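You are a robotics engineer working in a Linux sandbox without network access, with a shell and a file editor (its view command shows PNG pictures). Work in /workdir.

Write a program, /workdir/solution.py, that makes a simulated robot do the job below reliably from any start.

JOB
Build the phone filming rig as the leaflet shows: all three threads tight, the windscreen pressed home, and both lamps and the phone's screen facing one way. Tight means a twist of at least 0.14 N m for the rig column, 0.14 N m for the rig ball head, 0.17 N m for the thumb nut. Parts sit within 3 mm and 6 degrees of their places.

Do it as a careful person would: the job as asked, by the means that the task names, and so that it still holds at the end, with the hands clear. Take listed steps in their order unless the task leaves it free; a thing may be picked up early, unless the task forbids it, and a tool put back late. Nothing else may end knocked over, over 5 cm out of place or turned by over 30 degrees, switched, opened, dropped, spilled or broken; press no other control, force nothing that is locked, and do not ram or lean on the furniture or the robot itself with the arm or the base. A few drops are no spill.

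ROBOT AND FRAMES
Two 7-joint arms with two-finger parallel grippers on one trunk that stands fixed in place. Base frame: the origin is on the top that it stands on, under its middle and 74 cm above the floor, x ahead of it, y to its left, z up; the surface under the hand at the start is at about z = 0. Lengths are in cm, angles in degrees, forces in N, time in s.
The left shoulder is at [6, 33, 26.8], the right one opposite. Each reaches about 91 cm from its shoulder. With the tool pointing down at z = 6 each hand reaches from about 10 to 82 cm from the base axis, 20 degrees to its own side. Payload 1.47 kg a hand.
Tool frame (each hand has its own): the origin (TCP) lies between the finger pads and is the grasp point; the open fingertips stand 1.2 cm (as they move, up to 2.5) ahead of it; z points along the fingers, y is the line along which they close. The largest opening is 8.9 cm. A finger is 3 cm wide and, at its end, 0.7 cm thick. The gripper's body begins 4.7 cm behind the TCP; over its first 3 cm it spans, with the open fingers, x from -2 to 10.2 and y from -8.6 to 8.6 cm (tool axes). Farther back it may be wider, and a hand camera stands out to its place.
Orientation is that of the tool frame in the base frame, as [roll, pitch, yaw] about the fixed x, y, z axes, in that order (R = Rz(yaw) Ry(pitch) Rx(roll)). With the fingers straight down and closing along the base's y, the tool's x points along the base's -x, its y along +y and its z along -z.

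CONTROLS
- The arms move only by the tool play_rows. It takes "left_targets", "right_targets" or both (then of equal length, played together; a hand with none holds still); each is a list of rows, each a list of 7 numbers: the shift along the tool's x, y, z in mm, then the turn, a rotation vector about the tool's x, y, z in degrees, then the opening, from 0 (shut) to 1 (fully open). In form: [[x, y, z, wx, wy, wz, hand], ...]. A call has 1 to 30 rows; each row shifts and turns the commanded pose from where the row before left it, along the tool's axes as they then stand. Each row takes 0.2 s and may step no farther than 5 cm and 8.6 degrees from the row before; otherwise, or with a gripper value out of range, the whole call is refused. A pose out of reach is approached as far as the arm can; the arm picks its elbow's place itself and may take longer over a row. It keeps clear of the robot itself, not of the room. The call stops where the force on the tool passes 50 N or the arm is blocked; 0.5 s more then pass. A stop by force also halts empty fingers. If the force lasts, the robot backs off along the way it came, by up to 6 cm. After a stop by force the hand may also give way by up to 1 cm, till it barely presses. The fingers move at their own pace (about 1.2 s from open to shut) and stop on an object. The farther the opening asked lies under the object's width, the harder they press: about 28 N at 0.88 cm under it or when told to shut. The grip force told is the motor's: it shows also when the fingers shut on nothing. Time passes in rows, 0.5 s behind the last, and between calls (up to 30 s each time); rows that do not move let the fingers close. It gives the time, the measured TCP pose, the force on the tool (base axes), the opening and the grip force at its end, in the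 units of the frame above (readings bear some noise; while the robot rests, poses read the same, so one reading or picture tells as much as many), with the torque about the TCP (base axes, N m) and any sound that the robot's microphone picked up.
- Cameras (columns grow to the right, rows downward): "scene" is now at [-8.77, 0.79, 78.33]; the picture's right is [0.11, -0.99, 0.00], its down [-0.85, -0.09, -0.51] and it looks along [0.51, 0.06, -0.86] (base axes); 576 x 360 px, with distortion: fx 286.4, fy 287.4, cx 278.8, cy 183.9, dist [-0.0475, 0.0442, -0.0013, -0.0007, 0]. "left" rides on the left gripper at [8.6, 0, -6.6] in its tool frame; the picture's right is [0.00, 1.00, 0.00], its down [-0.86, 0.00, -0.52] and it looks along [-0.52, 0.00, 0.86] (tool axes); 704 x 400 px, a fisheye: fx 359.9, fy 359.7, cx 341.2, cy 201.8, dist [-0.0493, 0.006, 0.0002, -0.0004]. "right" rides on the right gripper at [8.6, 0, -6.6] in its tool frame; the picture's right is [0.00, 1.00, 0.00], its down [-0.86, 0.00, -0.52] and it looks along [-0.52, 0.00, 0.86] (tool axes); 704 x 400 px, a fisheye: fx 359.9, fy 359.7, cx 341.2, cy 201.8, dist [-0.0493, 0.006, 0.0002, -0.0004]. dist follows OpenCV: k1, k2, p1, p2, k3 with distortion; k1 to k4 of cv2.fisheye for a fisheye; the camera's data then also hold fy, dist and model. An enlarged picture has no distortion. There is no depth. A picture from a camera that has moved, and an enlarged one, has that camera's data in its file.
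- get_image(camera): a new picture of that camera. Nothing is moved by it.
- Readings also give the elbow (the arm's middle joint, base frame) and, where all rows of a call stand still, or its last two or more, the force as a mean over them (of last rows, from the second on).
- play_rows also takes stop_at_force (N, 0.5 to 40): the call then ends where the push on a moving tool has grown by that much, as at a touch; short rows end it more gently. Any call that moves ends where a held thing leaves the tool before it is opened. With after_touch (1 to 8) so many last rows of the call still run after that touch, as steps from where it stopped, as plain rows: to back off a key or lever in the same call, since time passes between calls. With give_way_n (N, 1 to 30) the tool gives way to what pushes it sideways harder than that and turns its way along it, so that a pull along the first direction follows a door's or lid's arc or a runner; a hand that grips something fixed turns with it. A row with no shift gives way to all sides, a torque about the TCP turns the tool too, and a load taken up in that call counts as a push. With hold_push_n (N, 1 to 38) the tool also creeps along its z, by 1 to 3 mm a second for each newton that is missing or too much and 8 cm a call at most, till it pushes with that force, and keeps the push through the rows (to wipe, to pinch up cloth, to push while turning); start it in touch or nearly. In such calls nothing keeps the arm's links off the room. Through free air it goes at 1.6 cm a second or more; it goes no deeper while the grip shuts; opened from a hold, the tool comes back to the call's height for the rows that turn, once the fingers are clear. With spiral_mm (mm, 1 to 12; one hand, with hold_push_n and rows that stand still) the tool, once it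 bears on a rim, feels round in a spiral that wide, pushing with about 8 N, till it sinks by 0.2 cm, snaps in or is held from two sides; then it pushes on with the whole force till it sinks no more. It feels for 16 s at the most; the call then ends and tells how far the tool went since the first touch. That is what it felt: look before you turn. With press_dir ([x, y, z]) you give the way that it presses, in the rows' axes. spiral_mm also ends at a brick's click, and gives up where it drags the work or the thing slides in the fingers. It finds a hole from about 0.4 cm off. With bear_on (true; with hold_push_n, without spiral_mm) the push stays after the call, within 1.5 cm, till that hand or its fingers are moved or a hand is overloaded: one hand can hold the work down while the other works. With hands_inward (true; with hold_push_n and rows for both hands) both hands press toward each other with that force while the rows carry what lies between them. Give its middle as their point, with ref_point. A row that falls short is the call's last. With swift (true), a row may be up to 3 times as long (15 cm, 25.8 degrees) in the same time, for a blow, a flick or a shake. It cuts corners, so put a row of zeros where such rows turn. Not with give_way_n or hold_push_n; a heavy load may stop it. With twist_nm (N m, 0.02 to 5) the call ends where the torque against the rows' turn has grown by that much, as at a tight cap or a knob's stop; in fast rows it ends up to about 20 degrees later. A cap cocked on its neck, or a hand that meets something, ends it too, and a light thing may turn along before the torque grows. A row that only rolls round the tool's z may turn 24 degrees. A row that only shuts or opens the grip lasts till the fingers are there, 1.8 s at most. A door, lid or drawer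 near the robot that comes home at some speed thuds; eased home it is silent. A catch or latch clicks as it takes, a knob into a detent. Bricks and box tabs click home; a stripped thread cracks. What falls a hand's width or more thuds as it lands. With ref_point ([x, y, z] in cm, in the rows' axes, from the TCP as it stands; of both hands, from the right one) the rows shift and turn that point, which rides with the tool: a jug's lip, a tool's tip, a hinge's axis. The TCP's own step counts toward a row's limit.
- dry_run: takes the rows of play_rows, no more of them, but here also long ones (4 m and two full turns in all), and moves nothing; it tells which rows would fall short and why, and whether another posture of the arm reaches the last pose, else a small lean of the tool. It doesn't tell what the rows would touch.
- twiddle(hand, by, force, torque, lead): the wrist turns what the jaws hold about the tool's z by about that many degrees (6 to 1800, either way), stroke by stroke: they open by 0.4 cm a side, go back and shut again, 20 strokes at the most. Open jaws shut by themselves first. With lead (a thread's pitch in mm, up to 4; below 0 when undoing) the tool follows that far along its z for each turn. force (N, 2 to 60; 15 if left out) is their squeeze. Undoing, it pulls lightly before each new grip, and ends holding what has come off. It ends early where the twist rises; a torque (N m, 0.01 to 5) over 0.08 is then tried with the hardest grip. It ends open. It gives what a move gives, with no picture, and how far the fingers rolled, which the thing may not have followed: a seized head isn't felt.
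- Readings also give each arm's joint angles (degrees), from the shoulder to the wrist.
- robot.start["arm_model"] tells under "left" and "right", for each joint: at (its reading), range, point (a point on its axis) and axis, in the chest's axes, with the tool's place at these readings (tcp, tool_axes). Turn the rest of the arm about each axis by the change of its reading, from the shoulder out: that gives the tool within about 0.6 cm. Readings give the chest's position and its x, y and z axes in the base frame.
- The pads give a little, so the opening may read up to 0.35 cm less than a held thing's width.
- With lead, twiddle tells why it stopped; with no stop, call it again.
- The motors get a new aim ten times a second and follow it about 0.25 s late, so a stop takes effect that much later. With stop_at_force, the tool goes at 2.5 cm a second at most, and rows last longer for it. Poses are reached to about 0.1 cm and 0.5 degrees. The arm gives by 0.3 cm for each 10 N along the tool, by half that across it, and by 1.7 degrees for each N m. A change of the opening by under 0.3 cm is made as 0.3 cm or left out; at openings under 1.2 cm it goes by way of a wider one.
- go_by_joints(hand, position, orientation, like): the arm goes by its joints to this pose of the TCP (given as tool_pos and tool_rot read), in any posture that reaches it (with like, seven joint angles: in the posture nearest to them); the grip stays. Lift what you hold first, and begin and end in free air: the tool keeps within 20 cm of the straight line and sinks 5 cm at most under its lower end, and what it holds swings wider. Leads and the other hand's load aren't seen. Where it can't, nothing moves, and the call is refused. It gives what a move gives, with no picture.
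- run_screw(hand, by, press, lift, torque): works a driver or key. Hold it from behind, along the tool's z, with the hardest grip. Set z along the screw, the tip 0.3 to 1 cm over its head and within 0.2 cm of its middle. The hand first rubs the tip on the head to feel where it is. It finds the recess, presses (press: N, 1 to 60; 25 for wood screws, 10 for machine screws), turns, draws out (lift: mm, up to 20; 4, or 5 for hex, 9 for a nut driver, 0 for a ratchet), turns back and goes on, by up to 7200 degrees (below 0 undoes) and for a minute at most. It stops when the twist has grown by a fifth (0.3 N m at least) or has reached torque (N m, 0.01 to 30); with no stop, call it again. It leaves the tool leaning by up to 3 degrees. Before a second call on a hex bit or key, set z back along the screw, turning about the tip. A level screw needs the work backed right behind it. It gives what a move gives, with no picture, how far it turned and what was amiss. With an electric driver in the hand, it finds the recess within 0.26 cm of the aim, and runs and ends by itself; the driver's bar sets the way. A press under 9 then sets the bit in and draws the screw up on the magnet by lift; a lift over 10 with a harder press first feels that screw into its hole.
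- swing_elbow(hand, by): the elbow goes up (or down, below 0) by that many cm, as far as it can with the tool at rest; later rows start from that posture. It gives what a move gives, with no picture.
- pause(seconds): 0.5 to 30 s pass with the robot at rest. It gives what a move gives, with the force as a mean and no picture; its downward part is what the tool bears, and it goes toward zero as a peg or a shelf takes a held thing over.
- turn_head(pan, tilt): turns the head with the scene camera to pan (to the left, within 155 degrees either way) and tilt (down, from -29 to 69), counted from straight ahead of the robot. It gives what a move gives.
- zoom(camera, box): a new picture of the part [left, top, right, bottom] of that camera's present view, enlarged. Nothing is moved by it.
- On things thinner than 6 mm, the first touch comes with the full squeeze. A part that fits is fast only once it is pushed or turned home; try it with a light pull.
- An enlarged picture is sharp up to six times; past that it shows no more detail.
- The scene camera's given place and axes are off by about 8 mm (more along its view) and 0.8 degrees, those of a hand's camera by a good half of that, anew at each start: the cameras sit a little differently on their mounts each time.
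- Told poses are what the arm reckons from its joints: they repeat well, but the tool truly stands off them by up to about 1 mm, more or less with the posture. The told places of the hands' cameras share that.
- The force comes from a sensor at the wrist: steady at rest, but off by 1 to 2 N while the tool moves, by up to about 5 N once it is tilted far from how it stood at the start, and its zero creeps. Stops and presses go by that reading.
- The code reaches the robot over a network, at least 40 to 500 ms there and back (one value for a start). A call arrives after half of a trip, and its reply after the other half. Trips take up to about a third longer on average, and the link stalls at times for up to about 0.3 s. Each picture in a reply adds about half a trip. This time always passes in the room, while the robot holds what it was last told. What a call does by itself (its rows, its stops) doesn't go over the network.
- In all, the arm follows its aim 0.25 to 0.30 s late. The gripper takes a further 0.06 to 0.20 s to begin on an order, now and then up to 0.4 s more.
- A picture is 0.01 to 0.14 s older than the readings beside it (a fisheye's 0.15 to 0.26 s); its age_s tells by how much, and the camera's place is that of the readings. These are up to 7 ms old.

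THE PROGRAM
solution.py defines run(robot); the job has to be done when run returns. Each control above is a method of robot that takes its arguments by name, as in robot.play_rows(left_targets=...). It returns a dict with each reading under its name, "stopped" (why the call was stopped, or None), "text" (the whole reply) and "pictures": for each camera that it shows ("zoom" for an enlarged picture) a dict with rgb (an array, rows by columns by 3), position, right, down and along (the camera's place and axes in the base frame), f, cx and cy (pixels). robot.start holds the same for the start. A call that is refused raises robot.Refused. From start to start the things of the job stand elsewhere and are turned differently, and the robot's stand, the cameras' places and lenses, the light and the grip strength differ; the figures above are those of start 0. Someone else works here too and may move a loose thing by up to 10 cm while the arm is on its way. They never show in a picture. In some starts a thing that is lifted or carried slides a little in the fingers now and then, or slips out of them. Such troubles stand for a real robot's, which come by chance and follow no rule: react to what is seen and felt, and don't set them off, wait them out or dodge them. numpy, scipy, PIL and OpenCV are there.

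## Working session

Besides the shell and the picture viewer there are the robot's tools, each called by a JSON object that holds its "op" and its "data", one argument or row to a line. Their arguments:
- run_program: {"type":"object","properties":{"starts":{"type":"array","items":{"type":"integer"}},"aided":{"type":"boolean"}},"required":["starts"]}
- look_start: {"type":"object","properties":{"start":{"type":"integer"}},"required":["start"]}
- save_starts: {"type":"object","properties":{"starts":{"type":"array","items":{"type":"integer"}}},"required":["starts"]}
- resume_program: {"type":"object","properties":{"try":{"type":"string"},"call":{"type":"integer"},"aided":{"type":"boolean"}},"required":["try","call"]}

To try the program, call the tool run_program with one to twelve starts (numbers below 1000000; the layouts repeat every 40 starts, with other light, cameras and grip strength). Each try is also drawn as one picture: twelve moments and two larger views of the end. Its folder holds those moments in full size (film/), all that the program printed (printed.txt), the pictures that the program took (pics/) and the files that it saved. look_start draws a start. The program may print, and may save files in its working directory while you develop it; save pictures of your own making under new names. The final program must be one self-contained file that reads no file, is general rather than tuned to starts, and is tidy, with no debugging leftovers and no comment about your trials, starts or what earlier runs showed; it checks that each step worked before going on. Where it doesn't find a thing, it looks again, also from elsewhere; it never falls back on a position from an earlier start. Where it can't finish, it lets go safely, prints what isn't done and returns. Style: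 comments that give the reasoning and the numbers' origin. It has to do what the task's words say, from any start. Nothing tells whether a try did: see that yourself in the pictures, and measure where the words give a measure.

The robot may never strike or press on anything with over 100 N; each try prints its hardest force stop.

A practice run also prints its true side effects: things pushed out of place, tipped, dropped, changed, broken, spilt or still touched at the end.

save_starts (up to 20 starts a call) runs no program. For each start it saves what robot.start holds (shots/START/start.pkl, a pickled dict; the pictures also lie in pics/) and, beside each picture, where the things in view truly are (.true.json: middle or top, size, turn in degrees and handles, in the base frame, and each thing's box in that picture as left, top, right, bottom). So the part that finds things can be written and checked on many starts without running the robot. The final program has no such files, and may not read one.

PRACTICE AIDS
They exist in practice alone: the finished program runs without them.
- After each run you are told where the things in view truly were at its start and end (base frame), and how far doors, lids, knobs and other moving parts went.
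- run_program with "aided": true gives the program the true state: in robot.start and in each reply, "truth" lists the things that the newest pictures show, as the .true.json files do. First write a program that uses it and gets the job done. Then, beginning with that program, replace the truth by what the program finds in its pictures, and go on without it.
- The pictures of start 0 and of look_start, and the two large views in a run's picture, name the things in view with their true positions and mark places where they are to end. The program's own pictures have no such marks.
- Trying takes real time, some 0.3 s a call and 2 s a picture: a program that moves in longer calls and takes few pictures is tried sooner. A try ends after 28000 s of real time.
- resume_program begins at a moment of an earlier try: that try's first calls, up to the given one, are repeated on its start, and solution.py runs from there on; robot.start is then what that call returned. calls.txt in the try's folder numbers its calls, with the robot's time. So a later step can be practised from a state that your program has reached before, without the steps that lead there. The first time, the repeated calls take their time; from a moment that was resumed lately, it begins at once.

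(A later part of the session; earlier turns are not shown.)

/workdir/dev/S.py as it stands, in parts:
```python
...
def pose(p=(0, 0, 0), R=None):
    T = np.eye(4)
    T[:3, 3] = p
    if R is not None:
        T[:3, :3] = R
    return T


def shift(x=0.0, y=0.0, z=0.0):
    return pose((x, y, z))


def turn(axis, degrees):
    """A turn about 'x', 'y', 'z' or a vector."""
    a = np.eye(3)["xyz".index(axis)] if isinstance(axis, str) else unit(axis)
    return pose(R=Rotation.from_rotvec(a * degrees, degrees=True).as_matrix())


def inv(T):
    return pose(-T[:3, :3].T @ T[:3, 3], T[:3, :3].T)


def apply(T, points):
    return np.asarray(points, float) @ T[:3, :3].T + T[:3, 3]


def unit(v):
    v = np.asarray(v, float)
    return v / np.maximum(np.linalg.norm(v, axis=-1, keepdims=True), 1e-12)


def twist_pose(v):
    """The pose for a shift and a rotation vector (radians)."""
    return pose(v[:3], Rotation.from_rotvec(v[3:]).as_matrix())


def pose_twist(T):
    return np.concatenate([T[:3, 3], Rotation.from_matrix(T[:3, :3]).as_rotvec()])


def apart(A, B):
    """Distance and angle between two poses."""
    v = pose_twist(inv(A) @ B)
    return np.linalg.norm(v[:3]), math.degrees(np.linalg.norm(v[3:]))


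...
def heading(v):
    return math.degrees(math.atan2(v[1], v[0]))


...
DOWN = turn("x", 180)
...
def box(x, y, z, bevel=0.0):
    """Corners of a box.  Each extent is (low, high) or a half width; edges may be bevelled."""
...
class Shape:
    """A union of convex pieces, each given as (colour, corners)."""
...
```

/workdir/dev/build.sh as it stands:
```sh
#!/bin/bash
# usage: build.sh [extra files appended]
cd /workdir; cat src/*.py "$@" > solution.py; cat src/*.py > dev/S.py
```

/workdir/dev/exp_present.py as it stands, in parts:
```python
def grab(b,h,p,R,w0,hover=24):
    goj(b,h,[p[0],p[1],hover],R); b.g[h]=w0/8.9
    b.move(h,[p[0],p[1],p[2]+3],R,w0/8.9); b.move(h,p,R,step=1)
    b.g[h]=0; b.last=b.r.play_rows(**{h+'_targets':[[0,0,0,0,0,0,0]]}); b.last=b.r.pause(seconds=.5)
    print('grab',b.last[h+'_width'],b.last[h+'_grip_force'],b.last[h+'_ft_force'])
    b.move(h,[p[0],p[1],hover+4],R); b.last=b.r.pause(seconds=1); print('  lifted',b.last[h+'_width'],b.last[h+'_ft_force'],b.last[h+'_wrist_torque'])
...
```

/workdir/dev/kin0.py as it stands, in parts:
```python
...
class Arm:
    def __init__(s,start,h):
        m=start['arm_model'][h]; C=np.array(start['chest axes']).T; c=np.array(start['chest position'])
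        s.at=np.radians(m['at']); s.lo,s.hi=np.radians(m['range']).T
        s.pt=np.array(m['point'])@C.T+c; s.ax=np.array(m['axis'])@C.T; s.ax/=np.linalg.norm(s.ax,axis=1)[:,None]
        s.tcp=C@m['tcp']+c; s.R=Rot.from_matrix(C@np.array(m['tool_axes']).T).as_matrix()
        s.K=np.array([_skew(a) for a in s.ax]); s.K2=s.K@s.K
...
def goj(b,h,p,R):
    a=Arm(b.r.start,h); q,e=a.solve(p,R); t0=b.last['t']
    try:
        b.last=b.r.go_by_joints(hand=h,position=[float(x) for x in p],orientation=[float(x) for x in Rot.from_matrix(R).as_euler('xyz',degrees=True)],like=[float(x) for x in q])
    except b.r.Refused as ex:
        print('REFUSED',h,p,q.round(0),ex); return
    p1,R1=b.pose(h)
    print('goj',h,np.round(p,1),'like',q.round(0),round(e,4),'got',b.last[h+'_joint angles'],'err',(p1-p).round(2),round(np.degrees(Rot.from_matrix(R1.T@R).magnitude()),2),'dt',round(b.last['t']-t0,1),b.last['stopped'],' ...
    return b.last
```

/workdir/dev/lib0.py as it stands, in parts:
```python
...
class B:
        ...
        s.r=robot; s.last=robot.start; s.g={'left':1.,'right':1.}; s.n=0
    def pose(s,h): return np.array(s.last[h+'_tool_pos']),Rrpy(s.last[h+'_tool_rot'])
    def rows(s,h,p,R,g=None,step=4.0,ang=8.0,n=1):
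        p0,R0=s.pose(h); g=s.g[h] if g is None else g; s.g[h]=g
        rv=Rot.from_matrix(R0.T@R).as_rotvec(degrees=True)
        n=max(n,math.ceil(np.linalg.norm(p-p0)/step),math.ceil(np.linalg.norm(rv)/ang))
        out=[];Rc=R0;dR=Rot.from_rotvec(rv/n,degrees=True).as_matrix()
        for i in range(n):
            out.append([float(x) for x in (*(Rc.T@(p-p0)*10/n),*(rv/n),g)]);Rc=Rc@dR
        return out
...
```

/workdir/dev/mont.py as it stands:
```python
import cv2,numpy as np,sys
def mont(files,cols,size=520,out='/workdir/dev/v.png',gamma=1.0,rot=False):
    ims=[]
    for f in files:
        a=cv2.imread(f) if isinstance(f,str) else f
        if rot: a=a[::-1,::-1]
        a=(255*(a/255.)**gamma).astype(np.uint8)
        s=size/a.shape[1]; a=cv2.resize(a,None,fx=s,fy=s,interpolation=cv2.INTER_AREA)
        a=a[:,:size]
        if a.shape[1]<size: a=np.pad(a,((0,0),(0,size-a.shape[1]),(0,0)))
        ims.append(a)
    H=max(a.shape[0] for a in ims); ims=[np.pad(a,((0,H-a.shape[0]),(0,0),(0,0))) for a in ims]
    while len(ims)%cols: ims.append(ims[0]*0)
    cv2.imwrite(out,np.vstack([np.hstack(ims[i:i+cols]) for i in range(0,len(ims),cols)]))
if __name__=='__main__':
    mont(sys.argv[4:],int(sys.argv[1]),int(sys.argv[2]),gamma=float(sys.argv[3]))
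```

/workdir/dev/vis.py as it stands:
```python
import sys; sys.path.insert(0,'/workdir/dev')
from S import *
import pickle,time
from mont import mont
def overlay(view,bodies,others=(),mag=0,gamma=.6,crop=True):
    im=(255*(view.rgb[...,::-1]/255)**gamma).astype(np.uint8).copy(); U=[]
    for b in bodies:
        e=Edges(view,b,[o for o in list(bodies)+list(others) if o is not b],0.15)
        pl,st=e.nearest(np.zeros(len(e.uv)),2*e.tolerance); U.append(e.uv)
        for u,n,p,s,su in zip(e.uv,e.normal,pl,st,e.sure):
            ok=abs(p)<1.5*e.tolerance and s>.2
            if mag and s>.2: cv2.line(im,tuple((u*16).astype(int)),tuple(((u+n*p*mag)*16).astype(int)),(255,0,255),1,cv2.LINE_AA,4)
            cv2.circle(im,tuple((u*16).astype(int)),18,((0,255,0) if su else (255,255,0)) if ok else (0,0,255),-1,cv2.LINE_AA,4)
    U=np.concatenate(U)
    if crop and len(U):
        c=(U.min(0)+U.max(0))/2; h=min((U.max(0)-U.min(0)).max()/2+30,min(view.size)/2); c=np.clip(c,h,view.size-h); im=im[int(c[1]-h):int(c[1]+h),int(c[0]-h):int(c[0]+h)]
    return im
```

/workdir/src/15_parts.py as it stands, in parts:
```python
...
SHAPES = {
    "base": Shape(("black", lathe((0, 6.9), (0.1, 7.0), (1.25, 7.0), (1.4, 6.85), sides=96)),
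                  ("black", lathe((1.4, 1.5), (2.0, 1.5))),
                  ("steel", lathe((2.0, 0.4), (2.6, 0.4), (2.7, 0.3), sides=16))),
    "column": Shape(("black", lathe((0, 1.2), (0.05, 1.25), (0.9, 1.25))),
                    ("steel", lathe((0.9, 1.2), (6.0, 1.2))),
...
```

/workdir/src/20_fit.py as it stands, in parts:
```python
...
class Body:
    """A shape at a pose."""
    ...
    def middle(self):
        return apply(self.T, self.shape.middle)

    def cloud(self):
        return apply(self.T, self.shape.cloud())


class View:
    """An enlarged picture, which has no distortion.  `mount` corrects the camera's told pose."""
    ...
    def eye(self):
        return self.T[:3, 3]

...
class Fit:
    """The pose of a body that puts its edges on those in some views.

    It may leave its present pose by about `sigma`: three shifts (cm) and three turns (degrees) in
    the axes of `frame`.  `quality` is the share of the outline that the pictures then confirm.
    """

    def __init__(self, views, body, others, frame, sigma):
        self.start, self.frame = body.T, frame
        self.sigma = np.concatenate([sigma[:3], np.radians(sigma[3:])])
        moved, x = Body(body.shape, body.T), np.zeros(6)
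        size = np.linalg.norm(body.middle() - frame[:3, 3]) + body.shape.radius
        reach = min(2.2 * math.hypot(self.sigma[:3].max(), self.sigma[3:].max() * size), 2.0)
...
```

View /workdir/dev/v.png

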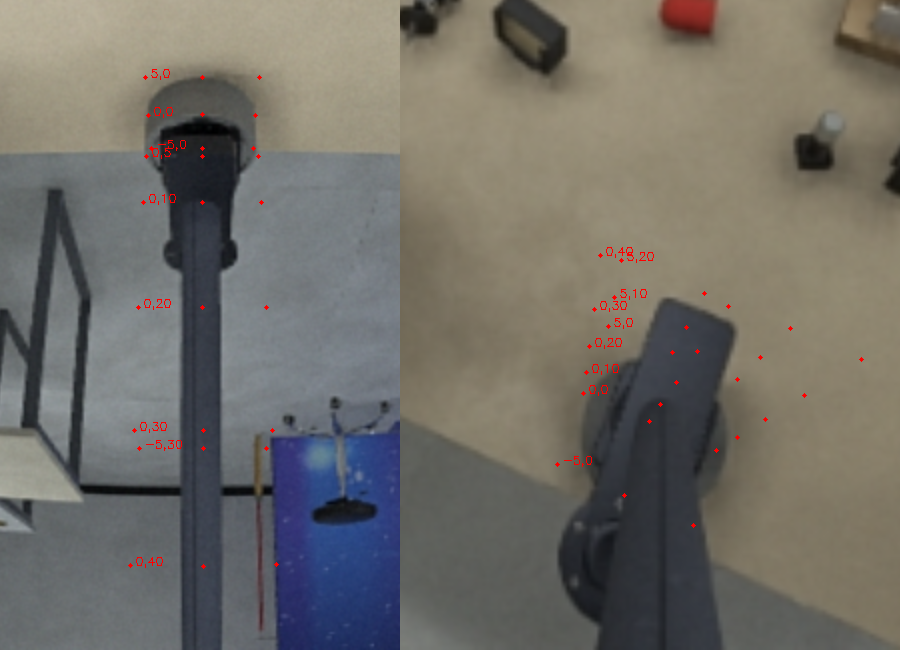

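```bash
cd /workdir; cat > src/30_arm.py <<'E'


# ---------------------------------------------------------------- the arms

FULL_WIDTH = 8.9
CAMERA = pose((8.6, 0, -6.6), turn("y", -31.15)[:3, :3] @ turn("z", 90)[:3, :3])  # in the tool's frame
# The post that carries the head, as balls (x, y, z, radius): foot, bracket and pole.
POST = np.array([[0, 0, 3, 6], [0, 0, 10, 7]] + [[-1, 0, z, 3.5] for z in range(18, 84, 6)], float)


class Trouble(Exception):
    """A step did not work out.  It may be tried again."""


def fingertip(width):
    """How far the fingertips stand ahead of the TCP: they swing on links 5.47 cm long."""
    return math.sqrt(5.47 ** 2 - (3.5 - (FULL_WIDTH - width) / 2) ** 2) - 3.0


def gripper_boxes(width):
    """The gripper as boxes (low and high corner) in the tool's frame.  The first four are the fingers."""
    tip, y = fingertip(width), width / 2
    finger = [[(-1.6, y, tip - 4), (1.6, y + 0.7, tip)], [(-1.6, y, tip - 4.2), (1.6, y + 1.35, tip - 0.9)],
              [(-1.4, y, tip - 6), (1.4, y + 2.2, tip - 3.8)], [(-0.7, y, -8.6), (0.7, 0.4 * width + 5.2, -3.2)]]
    sides = [b for lo, hi in finger for b in ([lo, hi], [(lo[0], -hi[1], lo[2]), (hi[0], -lo[1], hi[2])])]
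    body = [[(-2.7, -5.1, -9), (2.9, 5.1, -4.6)], [(-3.8, -5.3, -18), (3.8, 5.3, -9)],
            [(-5.7, -2, -12), (-3, 2, -8.2)], [(7.2, -1.4, -10), (11, 1.4, -6.4)], [(3, -0.6, -13), (8, 0.6, -8.5)]]
    return np.array(sides + body, float)


def gripper_body(T, width):
    """The fingers, a little enlarged, for what they hide in a picture."""
    grown = gripper_boxes(width)[:9] + [[-0.08] * 3, [0.08] * 3]
    return Body(Shape(*[("gripper", box(*b.T)) for b in grown]), T)


def box_distance(points, boxes):
    """Signed distances, points by boxes."""
    d = np.maximum(boxes[:, 0] - points[:, None], points[:, None] - boxes[:, 1])
    return np.linalg.norm(np.maximum(d, 0), axis=2) + np.minimum(d.max(2), 0)


def box_floor(T, boxes):
    """The height of each box's lowest corner."""
    return T[2, 3] + np.minimum(boxes[:, 0] * T[2, :3], boxes[:, 1] * T[2, :3]).sum(1)


class Arm:
    """One arm's kinematics, from the model that the robot tells.  Joint angles are in radians here."""

    def __init__(self, start, side):
        model, chest = start["arm_model"][side], pose(start["chest position"], np.array(start["chest axes"]).T)
        self.zero, (self.low, self.high) = np.radians(model["at"]), np.radians(model["range"]).T
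        self.points, self.axes = apply(chest, model["point"]), unit(model["axis"]) @ chest[:3, :3].T
        self.tool = chest @ pose(model["tcp"], Rotation.from_matrix(np.array(model["tool_axes"]).T).as_matrix())
        self.cross = np.array([np.cross(np.eye(3), a) for a in self.axes])
        self.shoulder = self.points[0]

    def forward(self, q):
        """For rows of joint angles: the tool's poses, and a point on and the direction of each axis."""
        R, t = np.tile(np.eye(3), (len(q), 1, 1)), np.zeros((len(q), 3))
        points, axes = np.empty((2, len(q), 7, 3))
        for j, K in enumerate(self.cross):
            points[:, j], axes[:, j] = R @ self.points[j] + t, R @ self.axes[j]
            d = (q[:, j] - self.zero[j])[:, None, None]
            R = R @ (np.eye(3) + np.sin(d) * K + (1 - np.cos(d)) * (K @ K))
            t = points[:, j] - R @ self.points[j]
        T = np.tile(np.eye(4), (len(q), 1, 1))
        T[:, :3, :3], T[:, :3, 3] = R, t
        return T @ self.tool, points, axes

    def descend(self, goals, q, steps=30):
        """Damped least squares from these postures, with the elbow drawn upward; also which arrived."""
        low, high = self.low + 0.08, self.high - 0.08
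        low[3] = 0.5  # not quite stretched
        for i in range(steps):
            T, points, axes = self.forward(q)
            error = np.hstack([(goals[:, :3, 3] - T[:, :3, 3]) / 30,
                               Rotation.from_matrix(goals[:, :3, :3] @ T[:, :3, :3].transpose(0, 2, 1)).as_rotvec()])
            J = np.concatenate([np.cross(axes, T[:, None, :3, 3] - points) / 30, axes], 2).transpose(0, 2, 1)
            pull = -q * [0, 0, 0.3, 0, 0.03, 0, 0] * (i < steps - 6)
            solved = np.linalg.solve(J @ J.transpose(0, 2, 1) + 1e-3 * np.eye(6), error[..., None] - J @ pull[..., None])
            d = (J.transpose(0, 2, 1) @ solved)[..., 0] + pull
            q = np.clip(q + d * np.minimum(1, 0.5 / abs(d).max(1, keepdims=True).clip(1e-9)), low, high)
        return q, np.linalg.norm(error, axis=1) < 2e-3

    def strain(self, q):
        """Grows as a posture nears a joint's limit, a stretched or folded arm, or a hanging elbow."""
        room = np.minimum(q - self.low, self.high - q)
        return ((np.maximum(0.6 - room, 0) ** 2).sum(-1) * 6 + 3 * np.maximum(0.9 - q[..., 3], 0) ** 2
                + abs(q[..., 2]) + 0.15 * abs(q[..., 4]) + 0.05 * abs(q[..., 6]))

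    def solve(self, goals, near=None):
        """The best posture for each pose, and its strain (inf where the pose is out of reach)."""
        goals = np.array(goals)
        wrists = [(0, 70)] if (goals[:, 2, 2] < -0.9).all() else [(0, 70), (80, 60), (-80, 60), (0, -10)]
        seeds = np.radians([[0, -10, 0, 100, a, b, c] for a, b in wrists for c in (-120, 0, 120)])
        q = np.tile(seeds, (len(goals), 1, 1))
        to_wrist = goals[:, :3, 3] - 22 * goals[:, :3, 2] - self.shoulder
        q[..., 0] = (np.arctan2(to_wrist[:, 1], to_wrist[:, 0]) * self.axes[0, 2])[:, None]
        q, arrived = self.descend(np.repeat(goals, len(seeds), 0), q.reshape(-1, 7))
        cost = np.where(arrived, self.strain(q), np.inf)
        if near is not None:
            cost = cost + 0.1 * abs(q - near).max(1)
        best = cost.reshape(len(goals), -1).argmin(1) + len(seeds) * np.arange(len(goals))
        return q[best], cost[best]

    def balls(self, q):
        """The arm as balls (x, y, z, radius): 4 for its foot, 4 upper arm, 5 forearm, 3 wrist."""
        T, points, axes = (a[0] for a in self.forward(q[None]))
        shoulder, elbow, wrist = points[1], points[3], points[5]
        flange = T[:3, 3] - 19 * T[:3, 2]
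        bend = wrist + axes[4] * ((elbow - wrist) @ axes[4])  # the forearm is cranked at the elbow
        return np.array([[*shoulder[:2], z, r] for z, r in ((0, 6.5), (8, 5.5), (16, 6), (26, 8))]
                        + [[*(shoulder + (elbow - shoulder) * s), 7.5] for s in (0.25, 0.5, 0.75, 1)]
                        + [[*(bend + (wrist - bend) * s), r] for s, r in ((0, 7), (0.25, 6), (0.5, 5.5), (0.75, 6), (1, 6.5))]
                        + [[*flange, 4.5], [*(flange - 6 * T[:3, 2]), 5], [*((flange + wrist) / 2), 5]])


def ball_gap(a, b):
    return (np.linalg.norm(a[:, None, :3] - b[:, :3], axis=2) - a[:, None, 3] - b[:, 3]).min()


class Room:
    """What a hand has to keep clear of: points on the things, and balls for the rest of the robot."""

    def __init__(self, bodies, balls):
        self.clouds = [(b.middle(), b.shape.radius, b.cloud()) for b in bodies]
        self.balls = balls

    def near(self, centre, radius):
        found = [c for m, r, c in self.clouds if np.linalg.norm(m - centre) < r + radius]
        points = np.concatenate(found) if found else np.empty((0, 3))
        return points[((points - centre) ** 2).sum(1) < radius ** 2]

    def box_gap(self, T, boxes, limit=5.0):
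        """Least distance from boxes in the frame T to the things and the robot, up to a limit."""
        lo, hi = boxes[:, 0].min(0), boxes[:, 1].max(0)
        back = inv(T)
        points = apply(back, self.near(apply(T, (lo + hi) / 2), np.linalg.norm(hi - lo) / 2 + limit))
        points = points[((points > lo - limit) & (points < hi + limit)).all(1)]
        gap = (box_distance(apply(back, self.balls[:, :3]), boxes).min(1) - self.balls[:, 3]).min()
        return min(limit, gap, box_distance(points, boxes).min() if len(points) else limit)

    def hand_gap(self, T, width):
        """The gripper's clearance.  Only the fingers may come close to the table."""
        boxes = gripper_boxes(width)
        return min(self.box_gap(T, boxes), box_floor(T, boxes[4:]).min())

    def load_gap(self, body):
        return self.box_gap(body.T, np.array([[c.min(0), c.max(0)] for c in body.shape.corners]))

    def arm_gap(self, arm, q, T, width):
        """The arm's clearance from the things, the table, the rest of the robot and itself."""
        balls = arm.balls(q)
        own = box_distance(apply(inv(T), balls[:8, :3]), gripper_boxes(width)).min(1) - balls[:8, 3]
        gap = min(ball_gap(balls[4:], self.balls), ball_gap(balls[11:], balls[:5]) + 1, own.min(),
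                  (balls[4:, 2] - balls[4:, 3]).min())
        for *centre, radius in balls[4:]:
            points = self.near(np.array(centre), radius + 5)
            if len(points):
                gap = min(gap, np.linalg.norm(points - centre, axis=1).min() - radius)
        return gap


class Hand:
    """One arm with its gripper and camera."""

    def __init__(self, job, side):
        self.job, self.side, self.arm = job, side, Arm(job.robot.start, side)
        self.opening = 1.0
        self.held = None  # the part in the fingers, and its pose in the tool's frame
        self.hold = None
        self.mount = np.eye(4)
        self.lens = job.robot.start["pictures"][side]

    def reading(self, name):
        return self.job.readings[f"{self.side}_{name}"]

    @property
    def T(self):
        return pose(self.reading("tool_pos"), Rotation.from_euler("xyz", self.reading("tool_rot"), degrees=True).as_matrix())

    @property
    def q(self):
        return np.radians(self.reading("joint angles"))

    @property
    def width(self):
        return self.reading("width")

    @property
    def force(self):
        return np.array(self.reading("ft_force"))

    def room(self, without=()):
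        other = self.job.other(self)
        hand = [[*apply(other.T, p), r] for p, r in (((0, 0, -2), 7), ((0, 0, -10), 9), ((9, 0, -8), 3))]
        bodies = [b for b in self.job.bodies() if b is not self.held and b not in without]
        return Room(bodies, np.concatenate([POST, other.arm.balls(other.q), hand]))

    # -- straight moves

    def play(self, rows, **options):
        """Plays rows, thirty to a call, and gives the last reply."""
        for i in range(0, len(rows), 30):
            chunk = [[float(v) for v in row] + [self.opening] for row in rows[i:i + 30]]
            reply = self.job.call("play_rows", **{self.side + "_targets": chunk}, **options)
            if reply["stopped"]:
                break
        return reply

    def rows_to(self, goal, step, start=None):
        """Rows of at most `step` cm along a straight line, with a gentle beginning and end."""
        start = self.T if start is None else start
        distance, angle = apart(start, goal)
        n = max(1, math.ceil(max(distance / step, angle / 7.0)))
        shares = np.ones(n) if n < 3 or step < 1 else np.concatenate([[0.35, 0.7], np.ones(n - 2), [0.65, 0.3]])
        whole = pose_twist(inv(start) @ goal)
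        poses = [twist_pose(whole * s) for s in np.concatenate([[0], np.cumsum(shares) / shares.sum()])]
        return [pose_twist(inv(a) @ b) * np.repeat([10, 180 / np.pi], 3) for a, b in zip(poses, poses[1:])]

    def slide(self, goal, step=2.5, **options):
        """Moves straight to a pose; whether it went all the way."""
        return not self.play(self.rows_to(goal, step), **options)["stopped"]

    def settle(self, goal, step=2.5):
        """Moves straight to a pose, and takes out what is left of the error."""
        for _ in range(3):
            if not self.slide(goal, step):
                raise Trouble("the arm was stopped on its way")
            distance, angle = apart(self.T, goal)
            if distance < 0.04 and angle < 0.2:
                break

    def set_width(self, width):
        self.opening = float(np.clip(width / FULL_WIDTH, 0, 1))
        self.play(np.zeros((1, 6)))

    def rest(self, seconds=0.5):
        """Waits, and gives the mean force."""
        self.job.call("pause", seconds=seconds)
        return self.force

    # -- long moves

    def gap_at(self, room, q, T=None):
        T = self.arm.forward(q[None])[0][0] if T is None else T
        width = max(self.width, self.opening * FULL_WIDTH)
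        gaps = [room.hand_gap(T, width), room.arm_gap(self.arm, q, T, width), T[2, 3] - 3]
        if self.held:
            load = Body(self.held.shape, T @ self.hold)
            gaps += [room.load_gap(load), apply(load.T, load.shape.all_corners)[:, 2].min()]
        return min(gaps)

    def leg_is_free(self, room, a, b):
        """Whether the straight way in joint space keeps 3 cm clear, or as clear as its ends allow."""
        n = int(abs((b - a) * [70, 70, 50, 60, 35, 35, 18]).sum() / 4) + 2  # about 4 cm a step
        ends = [self.gap_at(room, q) for q in (a, b)]
        for s in np.random.default_rng(0).permutation(np.arange(1, n) / n):
            wanted = min(3.0, ends[0] - 0.3 + s * n * 0.5, ends[1] - 0.3 + (1 - s) * n * 0.5)
            if self.gap_at(room, a + (b - a) * s) < wanted:
                return False
        return True

    def routes(self, start, goal):
        """Lists of postures from start to goal, the short ones first: direct, or by way of higher ones."""
        def raised(q):
            T = self.arm.forward(q[None])[0][0]
            heights = [z for z in (24, 31, 38, 46) if z > T[2, 3] + 3]
            tucked = [q[0], -0.7, 0, 1.7, 0, 0.85, q[6]]  # tool down, close in and about 50 cm up
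            if not heights:
                return [q, np.array(tucked)]
            above = np.array([shift(z=z - T[2, 3]) @ T for z in heights])
            return [q, *self.arm.descend(above, np.tile(q, (len(above), 1)))[0], np.array(tucked)]

        ups, downs = raised(start), raised(goal)
        found = [[ups[k] for k in sorted({0, i - (i == len(ups) - 1), i})]
                 + [downs[k] for k in sorted({0, j - (j == len(downs) - 1), j}, reverse=True)]
                 for i in range(len(ups)) for j in range(len(downs))]
        return sorted(found, key=lambda r: sum(0.8 + abs(b - a).max() for a, b in zip(r, r[1:])))

    def travel(self, goal, q=None):
        """Goes to a pose by the joints, around whatever is in the way."""
        if q is None:
            (q,), (strain,) = self.arm.solve([goal], self.q)
            if not np.isfinite(strain):
                raise Trouble("a pose is out of reach")
        room, known = self.room(), {}

        def free(a, b):
            key = a.tobytes() + b.tobytes()
            if key not in known:
                known[key] = self.leg_is_free(room, a, b)
            return known[key]

        for _ in range(4):
            here = self.q
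            route = next((r for r in self.routes(here, q) if all(free(a, b) for a, b in zip(r, r[1:]))), None)
            if route is None:
                break
            for a, b in zip(route, route[1:]):
                if not self._leg(a, b, goal if b is route[-1] else None):
                    known[a.tobytes() + b.tobytes()] = known[self.q.tobytes() + b.tobytes()] = False
                    break
            else:
                return
        raise Trouble("there is no free way for the arm")

    def _leg(self, a, b, goal):
        """One straight way in joint space, in pieces short enough that the robot takes no other."""
        n = int(abs((b - a) / [1.2, 1.2, 1.2, 1.4, 1.4, 1.4, 7]).max()) + 1
        for i in range(1, n + 1):
            q = a + (b - a) * i / n
            T = goal if i == n and goal is not None else self.arm.forward(q[None])[0][0]
            try:
                reply = self.job.call("go_by_joints", hand=self.side, position=T[:3, 3].tolist(),
                                      orientation=Rotation.from_matrix(T[:3, :3]).as_euler("xyz", degrees=True).tolist(),
                                      like=np.degrees(q).tolist())
            except self.job.robot.Refused:
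                return False
            if reply["stopped"]:
                raise Trouble("the arm was stopped on its way: " + reply["stopped"])
        return True

    def park(self):
        """Draws the arm in, high and turned to its own side, out of the other's way."""
        q = np.radians([-50, -40, 0, 110, 0, 70, 0])
        if abs(self.q - q)[:6].max() > 0.2:
            q[6] = np.clip(self.q[6], -1.5, 1.5)
            self.travel(self.arm.forward(q[None])[0][0], q)

    # -- pictures

    def look(self, points, margin=1.0):
        """An enlarged picture that takes in these points and `margin` cm around them."""
        c = apply(inv(self.T @ CAMERA @ self.mount), np.atleast_2d(points))
        angle = np.arctan2(np.hypot(c[:, 0], c[:, 1]), c[:, 2])
        bent = angle * (1 + self.lens["dist"][0] * angle ** 2)  # the fisheye's leading term
        uv = unit(c[:, :2]) * bent[:, None] * self.lens["f"] + [self.lens["cx"], self.lens["cy"]]
        pad = margin * self.lens["f"] / np.linalg.norm(c, axis=1).min()
        return self.zoom((uv.min(0) + uv.max(0)) / 2, (uv.max(0) - uv.min(0)).max() / 2 + pad)

    def zoom(self, centre, half):
        """The enlarged picture is always a square, also where the box has to be cut to fit the view."""
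        size = np.array(self.lens["rgb"].shape[1::-1], float)
        half = float(np.clip(half, size[0] / 12, 0.38 * size[0]))
        centre = np.clip(centre, [half, 20], size - [half, 20])
        reach = np.array([half, min(half, centre[1], size[1] - centre[1])])
        self.rest()  # the picture is up to a quarter of a second old
        picture = self.job.call("zoom", camera=self.side, box=np.concatenate([centre - reach, centre + reach]).tolist())
        if self.held:
            self.held.T = self.T @ self.hold
        return View(picture["pictures"]["zoom"], self.mount, gripper_body(self.T, self.width))

    def look_wide(self):
        return self.zoom([self.lens["cx"], self.lens["cy"]], 250)

    def camera_at(self, eye, target, yaw):
        """The tool's pose that puts the camera at `eye`, facing `target`, with the picture's top toward `yaw`."""
        along = unit(np.subtract(target, eye))
        right = unit(np.cross(along, turn("z", yaw)[:3, 0]))
        return pose(eye, np.column_stack([right, np.cross(along, right), along])) @ inv(CAMERA)
E
cat > dev/exp_data.py <<'E'

import pickle
class Job:
    def __init__(s,robot):
        s.robot=robot; s.readings=dict(robot.start); s.things=[]; s.hands={h:Hand(s,h) for h in('left','right')}
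    def other(s,h): return s.hands['left' if h.side=='right' else 'right']
    def bodies(s): return s.things
    def call(s,name,**kw):
        try: r=getattr(s.robot,name)(**kw)
        except s.robot.Refused as e: print('REFUSED',name,kw,e); raise
        if 'left_tool_pos' in r: s.readings=r
        if 'pictures' in r and 'zoom' in r['pictures']: s.pic=r['pictures']['zoom']
        return r
def keep(job,h,name):
    pickle.dump(dict(pic=job.pic,T=h.T,width=h.width,side=h.side,q=h.q),open(name+'.pkl','wb'))
def run(robot):
    job=Job(robot); T={}
    for t in robot.start['truth']: T[t['name']+('2' if t['name'] in T else '')]=t
    for n,t in T.items():
        sx,sy,sz=t['size']
        if t['tilt']>45: sx=sy=sz; sz=4
        job.things.append(Body(Shape(('black',box(sx/2,sy/2,sz/2))),pose(t['centre'])@turn('z',t['yaw'])))
    L,R=job.hands['left'],job.hands['right']
    L.park();R.park()
    c=np.array([*T['weighted rig base']['centre'][:2],0])
    for h,sg in((L,1),(R,-1)):
        for k,(x,y) in enumerate(((40,8),(40,42),(22,10))):
            e=np.array([x,sg*y,48.]); out=heading(e-h.arm.shoulder)
            try: h.travel(h.camera_at(e,e*[1,1,0],out)); h.look_wide(); keep(job,h,f'survey_{h.side}{k}')
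            except Trouble as ex: print('trouble',h.side,k,ex)
        out=heading(c-h.arm.shoulder)
        for k,(dx,dy,z,a) in enumerate(((0,0,24,-120),(0,0,24,0),(0,0,24,120),(0,0,13,120),(0,0,13,0),(0,0,13,-120),(-6,6,17,0),(0,-6,17,0))):
            g=pose(c+[0,0,z])@turn('z',out)@shift(dx,dy)@turn('z',a)@DOWN
            try: h.travel(g)
            except Trouble as ex: print('trouble',h.side,k,ex); continue
            h.look(apply(pose(c),SHAPES['base'].all_corners),1); keep(job,h,f'cal_{h.side}{k}')
        for w in (8.9,2.4):
            h.set_width(w); h.look(apply(h.T,gripper_boxes(w)[:2].reshape(-1,3)),.7); keep(job,h,f'fing_{h.side}{w}')
        h.set_width(8.9)
        if h is L:
            for d in ((0,0,8),(0,0,-8),(3,0,0),(-3,0,0),(0,.1,0),(0,.1,0),(0,0,.05),(0,0,.05)):
                g=shift(*d)@h.T; h.slide(g); a=pose_twist(inv(g)@h.T); h.rest(); b=pose_twist(inv(g)@h.T); print(d,(a*[1,1,1,57,57,57]).round(2),(b*[1,1,1,57,57,57]).round(2),h.force)
        h.park()
    print('t',job.readings['t'])
E
dev/build.sh dev/exp_data.py
```

```text
(no output)
```

{"op": "run_program", "data": {
  "starts": [0,41,42,47],
  "aided": true
}}

```text
start 0: the program ran to its end; ended at 152 s after 110 calls; force stops 0; side effects: none; picture: runs/010_start0/film.png
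truly, at the start (base frame, cm): cross bar middle [36.6, 45.3, 1.2], turned 174.0 degrees; video lamp middle [40.8, -16.7, 3.4], turned -48.0 degrees; white lamp filter middle [37.0, -29.0, 4.8], turned -90.0 degrees; video lamp middle [50.4, -5.0, 3.4], turned 101.0 degrees; orange lamp filter middle [41.0, -29.0, 4.8], turned -90.0 degrees; phone cradle middle [31.1, -31.3, 3.5], turned 33.0 degrees; teal phone middle [45.5, -29.0, 8.0], turned -90.0 degrees; rig microphone middle [23.9, -14.5, 3.8], turned 164.0 degrees; rig column middle [50.0, 14.0, 1.2], turned -153.0 degrees; rig ball head middle [46.7, 35.0, 1.9], turned 157.0 degrees; thumb nut middle [34.0, 28.3, 1.1], turned -29.0 degrees; foam windscreen middle [26.0, 2.8, 1.7], turned 155.0 degrees; leaflet middle [68.6, -2.3, 13.3], turned -90.0 degrees; weighted rig base middle [37.5, 5.5, 1.4], turned -90.0 degrees
truly, at the end (base frame, cm): cross bar middle [36.6, 45.3, 1.2], turned 174.0 degrees; video lamp middle [40.8, -16.7, 3.4], turned -48.0 degrees; white lamp filter middle [37.0, -29.0, 4.8], turned -90.0 degrees; video lamp middle [50.4, -5.0, 3.4], turned 101.0 degrees; orange lamp filter middle [41.0, -29.0, 4.8], turned -90.0 degrees; phone cradle middle [31.1, -31.3, 3.5], turned 33.0 degrees; teal phone middle [45.5, -29.0, 8.0], turned -90.0 degrees; rig microphone middle [23.9, -14.5, 3.8], turned 164.0 degrees; rig column middle [50.0, 14.0, 1.2], turned -153.0 degrees; rig ball head middle [46.7, 35.0, 1.9], turned 157.0 degrees; thumb nut middle [34.0, 28.3, 1.1], turned -29.0 degrees; foam windscreen middle [26.0, 2.8, 1.7], turned 155.0 degrees
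(0, 0, 8) [-0.01  0.01 -0.08 -0.    0.1  -0.  ] [-0.    0.01 -0.05  0.    0.    0.  ] [-0.1  0.1 -0.2]
(0, 0, -8) [0.03 0.01 0.03 0.   0.   0.  ] [0.03 0.01 0.04 0.   0.   0.  ] [ 0.1 -0.1  0. ]
(3, 0, 0) [ 0.02 -0.01 -0.02 -0.1  -0.   -0.  ] [-0.02  0.02 -0.    0.    0.    0.  ] [-0.5  0.1  0.3]
(-3, 0, 0) [-0.04 -0.05 -0.02  0.    0.    0.  ] [-0.01 -0.04 -0.04  0.    0.    0.  ] [0.1 0.1 0. ]
(0, 0.1, 0) [-0.04 -0.    0.03  0.    0.    0.  ] [-0.04  0.    0.02  0.    0.    0.  ] [-0.1  0.2 -0.1]
(0, 0.1, 0) [0.01 0.02 0.01 0.   0.   0.  ] [0.02 0.02 0.01 0.   0.   0.  ] [0.1 0.2 0. ]
(0, 0, 0.05) [-0.    0.    0.05  0.    0.    0.  ] [-0.01  0.01  0.04  0.    0.    0.  ] [ 0.1  0.3 -0.2]
(0, 0, 0.05) [ 0.   -0.01 -0.07  0.    0.    0.  ] [ 0.   -0.01 -0.06  0.    0.    0.  ] [ 0.   0.1 -0.1]
t 152.1

start 41: the program crashed; ended at 0 s after 0 calls; force stops 0; side effects: none; picture: runs/010_start41/film.png
truly, at the start (base frame, cm): cross bar middle [15.0, 16.9, 1.2], turned -88.0 degrees; video lamp middle [0.0, -46.8, 3.4], turned 61.0 degrees; white lamp filter middle [27.0, -44.0, 4.8], turned -90.0 degrees; video lamp middle [35.3, -32.3, 3.4], turned 59.0 degrees; orange lamp filter middle [31.0, -44.0, 4.8], turned -90.0 degrees; phone cradle middle [21.3, -46.6, 3.5], turned 171.0 degrees; teal phone middle [35.5, -44.0, 8.0], turned -90.0 degrees; rig microphone middle [32.3, 11.0, 3.8], turned 129.0 degrees; rig column middle [25.0, 20.3, 1.2], turned -43.0 degrees; rig ball head middle [41.5, -6.5, 1.9], turned -132.0 degrees; thumb nut middle [27.1, 10.9, 1.1], turned 125.0 degrees; foam windscreen middle [23.7, -25.5, 1.7], turned -25.0 degrees; leaflet middle [60.0, -11.1, 13.3], turned -88.0 degrees; weighted rig base middle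 [27.5, -9.5, 1.4], turned -90.0 degrees; leaflet middle [91.1, -9.5, 13.3], turned 90.0 degrees
truly, at the end (base frame, cm): cross bar middle [15.0, 16.9, 1.2], turned -88.0 degrees; video lamp middle [0.0, -46.8, 3.4], turned 61.0 degrees; white lamp filter middle [27.0, -44.0, 4.8], turned -90.0 degrees; video lamp middle [35.3, -32.3, 3.4], turned 59.0 degrees; orange lamp filter middle [31.0, -44.0, 4.8], turned -90.0 degrees; phone cradle middle [21.3, -46.6, 3.5], turned 171.0 degrees; teal phone middle [35.5, -44.0, 8.0], turned -90.0 degrees; rig microphone middle [32.3, 11.0, 3.8], turned 129.0 degrees; rig column middle [25.0, 20.3, 1.2], turned -43.0 degrees; rig ball head middle [41.5, -6.5, 1.9], turned -132.0 degrees; thumb nut middle [27.1, 10.9, 1.1], turned 125.0 degrees; foam windscreen middle [23.7, -25.5, 1.7], turned -25.0 degrees; leaflet middle [60.0, -11.1, 13.3], turned -88.0 degrees; weighted rig base middle [27.5, -9.5, 1.4], turned -90.0 degrees; leaflet middle [91.1, -9.5, 13.3], turned 90.0 degrees
Traceback (most recent call last):
  File "solution.py", line 835, in run
    L.park();R.park()
    ~~~~~~^^
  File "solution.py", line 779, in park
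    self.travel(self.arm.forward(q[None])[0][0], q)
    ~~~~~~~~~~~^^^^^^^^^^^^^^^^^^^^^^^^^^^^^^^^^^^^
  File "solution.py", line 756, in travel
    raise Trouble("there is no free way for the arm")
<run_path>.Trouble: there is no free way for the arm

start 42: the program ran to its end; ended at 168 s after 109 calls; force stops 0; side effects: none; picture: runs/010_start42/film.png
truly, at the start (base frame, cm): cross bar middle [45.9, 32.7, 1.2], turned -20.0 degrees; video lamp middle [26.0, -16.2, 3.4], turned 140.0 degrees; white lamp filter middle [32.0, -39.0, 4.8], turned -90.0 degrees; video lamp middle [46.5, -8.9, 3.4], turned -90.0 degrees; orange lamp filter middle [36.0, -39.0, 4.8], turned -90.0 degrees; phone cradle middle [16.1, -4.9, 3.5], turned -162.0 degrees; teal phone middle [40.5, -39.0, 8.0], turned -90.0 degrees; rig microphone middle [34.2, -14.7, 3.8], turned 104.0 degrees; rig column middle [33.1, -24.0, 1.2], turned -84.0 degrees; rig ball head middle [40.7, 12.3, 1.9], turned -120.0 degrees; thumb nut middle [-0.1, 11.8, 1.1], turned -54.0 degrees; foam windscreen middle [48.9, -28.5, 1.7], turned -67.0 degrees; weighted rig base middle [32.5, -4.5, 1.4], turned -90.0 degrees; leaflet middle [63.7, 0.9, 13.3], turned -91.0 degrees
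truly, at the end (base frame, cm): cross bar middle [45.9, 32.7, 1.2], turned -20.0 degrees; video lamp middle [26.0, -16.2, 3.4], turned 140.0 degrees; white lamp filter middle [32.0, -39.0, 4.8], turned -90.0 degrees; video lamp middle [46.5, -8.9, 3.4], turned -90.0 degrees; orange lamp filter middle [36.0, -39.0, 4.8], turned -90.0 degrees; phone cradle middle [16.1, -4.9, 3.5], turned -162.0 degrees; teal phone middle [40.5, -39.0, 8.0], turned -90.0 degrees; rig microphone middle [34.2, -14.7, 3.8], turned 104.0 degrees; rig column middle [33.1, -24.0, 1.2], turned -84.0 degrees; rig ball head middle [40.7, 12.3, 1.9], turned -120.0 degrees; thumb nut middle [-0.1, 11.8, 1.1], turned -54.0 degrees; foam windscreen middle [48.9, -28.5, 1.7], turned -67.0 degrees
(0, 0, 8) [-0.02 -0.05 -0.07  0.    0.    0.  ] [-0.02 -0.05 -0.02  0.    0.    0.  ] [ 0.1  0.1 -0.3]
(0, 0, -8) [ 0.01 -0.01  0.08  0.1  -0.1   0.  ] [ 0.02 -0.01  0.04  0.    0.    0.  ] [ 0.2  0.  -0.2]
(3, 0, 0) [ 0.02  0.04  0.02 -0.   -0.1   0.  ] [-0.    0.02 -0.01  0.1   0.   -0.  ] [ 0.1 -0.3  0.1]
(-3, 0, 0) [ 0.01  0.02 -0.05  0.    0.    0.  ] [ 0.02  0.01 -0.04 -0.1  -0.    0.  ] [ 0.1 -0.2  0.1]
(0, 0.1, 0) [-0.   -0.03  0.    0.    0.    0.  ] [-0.01 -0.02 -0.01  0.    0.    0.  ] [ 0.6 -0.3 -0.3]
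(0, 0.1, 0) [ 0.01 -0.01  0.01  0.    0.    0.  ] [0.   0.   0.01 0.   0.   0.  ] [ 0.5 -0.2 -0.4]
(0, 0, 0.05) [0.   0.   0.05 0.   0.   0.  ] [0.   0.   0.05 0.   0.   0.  ] [ 0.6 -0.1 -0.4]
(0, 0, 0.05) [ 0.03  0.02 -0.04  0.    0.    0.  ] [ 0.02  0.02 -0.03  0.    0.    0.  ] [ 0.6 -0.2 -0.3]
t 167.9

start 47: the program ran to its end; ended at 145 s after 109 calls; force stops 0; side effects: none; picture: runs/010_start47/film.png
truly, at the start (base frame, cm): cross bar middle [19.7, 56.7, 1.2], turned -137.0 degrees; video lamp middle [24.7, 19.8, 3.4], turned -107.0 degrees; white lamp filter middle [37.0, -9.0, 4.8], turned -90.0 degrees; video lamp middle [59.8, -17.3, 3.4], turned -152.0 degrees; orange lamp filter middle [41.0, -9.0, 4.8], turned -90.0 degrees; phone cradle middle [27.6, -12.8, 3.5], turned -16.0 degrees; teal phone middle [45.5, -9.0, 8.0], turned -90.0 degrees; rig microphone middle [25.0, -5.1, 3.8], turned -156.0 degrees; rig column middle [44.2, 13.4, 1.2], turned -41.0 degrees; rig ball head middle [24.7, 29.7, 1.9], turned -82.0 degrees; thumb nut middle [35.2, 39.8, 1.1], turned 169.0 degrees; foam windscreen middle [32.8, 8.6, 1.7], turned 101.0 degrees; weighted rig base middle [37.5, 25.5, 1.4], turned -90.0 degrees; leaflet middle [68.4, 30.1, 13.3], turned -93.0 degrees
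truly, at the end (base frame, cm): cross bar middle [19.7, 56.7, 1.2], turned -137.0 degrees; video lamp middle [24.7, 19.8, 3.4], turned -107.0 degrees; white lamp filter middle [37.0, -9.0, 4.8], turned -90.0 degrees; video lamp middle [59.8, -17.3, 3.4], turned -152.0 degrees; orange lamp filter middle [41.0, -9.0, 4.8], turned -90.0 degrees; phone cradle middle [27.6, -12.8, 3.5], turned -16.0 degrees; teal phone middle [45.5, -9.0, 8.0], turned -90.0 degrees; rig microphone middle [25.0, -5.1, 3.8], turned -156.0 degrees; rig column middle [44.2, 13.4, 1.2], turned -41.0 degrees; rig ball head middle [24.7, 29.7, 1.9], turned -82.0 degrees; thumb nut middle [35.2, 39.8, 1.1], turned 169.0 degrees; foam windscreen middle [32.8, 8.6, 1.7], turned 101.0 degrees
(0, 0, 8) [ 0.01  0.01 -0.01  0.    0.   -0.1 ] [ 0.    0.01  0.02 -0.   -0.1   0.  ] [-0.1  0.4  0.2]
(0, 0, -8) [ 0.03 -0.04  0.   -0.   -0.2   0.  ] [ 0.04 -0.03 -0.03 -0.   -0.1  -0.  ] [-0.3  0.3  0. ]
(3, 0, 0) [-0.   -0.05  0.04 -0.   -0.1   0.  ] [-0.05 -0.03  0.04  0.    0.    0.  ] [-0.3  0.1  0.1]
(-3, 0, 0) [-0.07  0.03  0.01  0.    0.1   0.  ] [ 0.03  0.03  0.    0.    0.   -0.1 ] [-0.2  0.1  0.2]
(0, 0.1, 0) [-0.08  0.03 -0.    0.    0.    0.  ] [-0.07  0.04 -0.   -0.    0.    0.1 ] [-0.1  0.   0.1]
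(0, 0.1, 0) [ 0.1  -0.07  0.02  0.   -0.   -0.1 ] [ 0.09 -0.06  0.02  0.    0.    0.  ] [-0.2  0.1  0.5]
(0, 0, 0.05) [-0.   -0.02 -0.07  0.    0.    0.  ] [-0.02 -0.03 -0.05  0.    0.    0.  ] [-0.2  0.1  0.5]
(0, 0, 0.05) [-0.    0.    0.04  0.    0.    0.  ] [0.   0.01 0.04 0.   0.   0.  ] [-0.1  0.2  0.5]
t 145.3
```

```bash
cd /workdir; for s in 0 42 47; do ls -l --time-style=full-iso runs/010_start$s/survey_left0.pkl runs/010_start$s/fing_right2.4.pkl | cut -c40-; done; grep -h -E "trouble|REFUSED" runs/010*/printed.txt
cat > src/40_calib.py <<'E'
E
cat > dev/t2.py <<'E'
from vis import *
from scipy.optimize import least_squares
def load(d,n,mount=np.eye(4)):
    r=pickle.load(open(f'{d}/{n}.pkl','rb')); v=View(r['pic'],mount,gripper_body(r['T'],r['width'])); v.tool=r['T']; return v
if __name__=='__main__':
  for d,c in(('runs/010_start0',(37.5,5.5)),('runs/010_start42',(32.5,-4.5)),('runs/010_start47',(37.5,25.5))):
    for side in('left','right'):
        print(d,side)
        vs=[load(d,f'cal_{side}{k}') for k in range(8)]
        if d.endswith('t0') and side=='left':
            for v in vs[:4]: print('  cam in tool',(pose_twist(inv(CAMERA)@inv(v.tool)@v.told)*[1,1,1,57.3,57.3,57.3]).round(3),round(v.f))
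        obs=[]
        for v in vs:
            b=Body(SHAPES['base'],shift(*c)); f=Fit([v],b,[],b.T,[.5,.5,.5,1,1,1e-3]); L=inv(v.told)@f.T
            obs.append((v.told,apply(L,[0,0,1.0]),L[:3,2],f.quality))
        def res(x):
            M=twist_pose(x[:6]); r=[]
            for told,p,n,q in obs:
                r+=list((apply(told@M,p)-[x[6],x[7],1.0])/.03)+list(((told@M)[:3,:3]@n)[:2]/np.radians(.3))
            return np.concatenate([r,x[:3]/.4,x[3:6]/np.radians(.45)])
        s=least_squares(res,[0,0,0,0,0,0,*c]); print('  mount',(s.x[:6]*[1,1,1,57.3,57.3,57.3]).round(2),'base',s.x[6:].round(2),'q',np.round([o[3] for o in obs],2))
        r=s.fun[:40].reshape(8,5)*[.03,.03,.03,.3,.3]; print(r.T.round(2))
E
python3 dev/t2.py
```

```text
1-01 13:35:35.159943269 +0000 runs/010_start0/fing_right2.4.pkl
1-01 13:33:57.045418067 +0000 runs/010_start0/survey_left0.pkl
1-01 13:35:42.832430412 +0000 runs/010_start42/fing_right2.4.pkl
1-01 13:33:56.748964025 +0000 runs/010_start42/survey_left0.pkl
1-01 13:35:30.212698204 +0000 runs/010_start47/fing_right2.4.pkl
1-01 13:33:53.565256527 +0000 runs/010_start47/survey_left0.pkl
runs/010_start0 left
  cam in tool [ 0.08  -0.085  0.042 -0.057 -0.032 -0.048] 1154
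  cam in tool [-0.058 -0.01   0.035  0.153  0.051  0.07 ] 1154
  cam in tool [-0.041 -0.117 -0.042 -0.082  0.041  0.021] 1153
  cam in tool [-0.029 -0.115 -0.029 -0.082  0.053  0.009] 739
  mount [-0.22  0.41  0.14  0.58 -0.33 -0.13] base [37.51  5.52] q [0.98 0.98 0.99 0.99 0.99 0.98 0.98 0.98]
[[ 0.01  0.02 -0.   -0.   -0.01 -0.02 -0.    0.  ]
 [-0.   -0.02 -0.01  0.    0.01  0.01  0.    0.01]
 [-0.03 -0.03  0.02  0.02 -0.    0.01  0.01 -0.01]
 [-0.13 -0.01 -0.02 -0.    0.09 -0.22  0.07 -0.07]
 [ 0.07  0.05  0.16  0.28 -0.06  0.05  0.27  0.03]]
runs/010_start0 right
  mount [ 0.03  0.23  0.26  0.37 -0.04  0.15] base [37.62  5.55] q [0.98 0.99 0.98 0.99 0.99 0.99 0.97 0.99]
[[ 0.02  0.03  0.01 -0.   -0.03 -0.02  0.   -0.  ]
 [-0.03 -0.   -0.02  0.02  0.01  0.02  0.   -0.  ]
 [-0.03 -0.03  0.03  0.02  0.02 -0.02  0.02 -0.01]
 [-0.19 -0.01 -0.23 -0.31  0.1  -0.16 -0.25  0.05]
 [-0.07  0.1   0.17  0.21  0.17 -0.17  0.21  0.06]]
runs/010_start42 left
  mount [-0.17  0.27 -0.78  0.03  0.29  0.32] base [32.52 -4.55] q [0.99 0.98 0.99 1.   0.99 0.99 0.99 0.98]
[[ 0.    0.01 -0.01 -0.   -0.    0.01 -0.01  0.01]
 [-0.01 -0.02  0.02 -0.02  0.01  0.02 -0.03  0.03]
 [-0.03 -0.01 -0.02  0.02  0.01  0.02  0.01  0.01]
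 [-0.08  0.08  0.08  0.08  0.09 -0.09  0.22  0.  ]
 [-0.02 -0.1   0.1   0.22 -0.12  0.04  0.15  0.02]]
runs/010_start42 right
  mount [-0.1  -0.16 -0.35  0.26  0.06  0.02] base [32.41 -4.52] q [0.98 0.99 0.99 0.99 1.   0.99 0.98 0.99]
[[ 0.01  0.    0.    0.01 -0.   -0.02  0.01 -0.01]
 [-0.02 -0.    0.   -0.   -0.    0.01  0.    0.01]
 [-0.04  0.   -0.01  0.01  0.02  0.01 -0.    0.01]
 [ 0.03  0.03  0.03 -0.05  0.09  0.04 -0.1   0.03]
 [-0.05  0.04  0.01  0.03  0.12 -0.11  0.19 -0.03]]
runs/010_start47 left
  mount [-0.32  0.37 -0.31  0.26 -0.49 -0.34] base [37.51 25.49] q [0.98 0.98 0.98 0.99 1.   0.99 0.98 0.99]
[[-0.01 -0.01 -0.02  0.   -0.    0.02  0.01  0.  ]
 [-0.   -0.02 -0.01  0.01 -0.    0.01 -0.03  0.03]
 [-0.03 -0.01 -0.    0.03  0.03 -0.01  0.01 -0.02]
 [-0.06 -0.    0.17  0.11  0.18 -0.08  0.03  0.02]
 [ 0.04 -0.02  0.14  0.24  0.    0.04  0.34  0.01]]
runs/010_start47 right
  mount [-0.03  0.28 -0.17  0.03  0.16 -0.01] base [37.52 25.42] q [0.97 0.98 0.98 0.99 0.99 0.99 0.98 0.99]
[[-0.02 -0.   -0.02  0.02  0.01  0.01  0.03 -0.02]
 [-0.01 -0.01 -0.03  0.01  0.    0.02  0.01  0.01]
 [-0.05  0.02 -0.04  0.    0.02  0.    0.01  0.03]
 [ 0.15  0.11  0.11  0.03  0.12  0.14 -0.13  0.12]
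 [ 0.08  0.21  0.16  0.16  0.24  0.06  0.16  0.07]]
```

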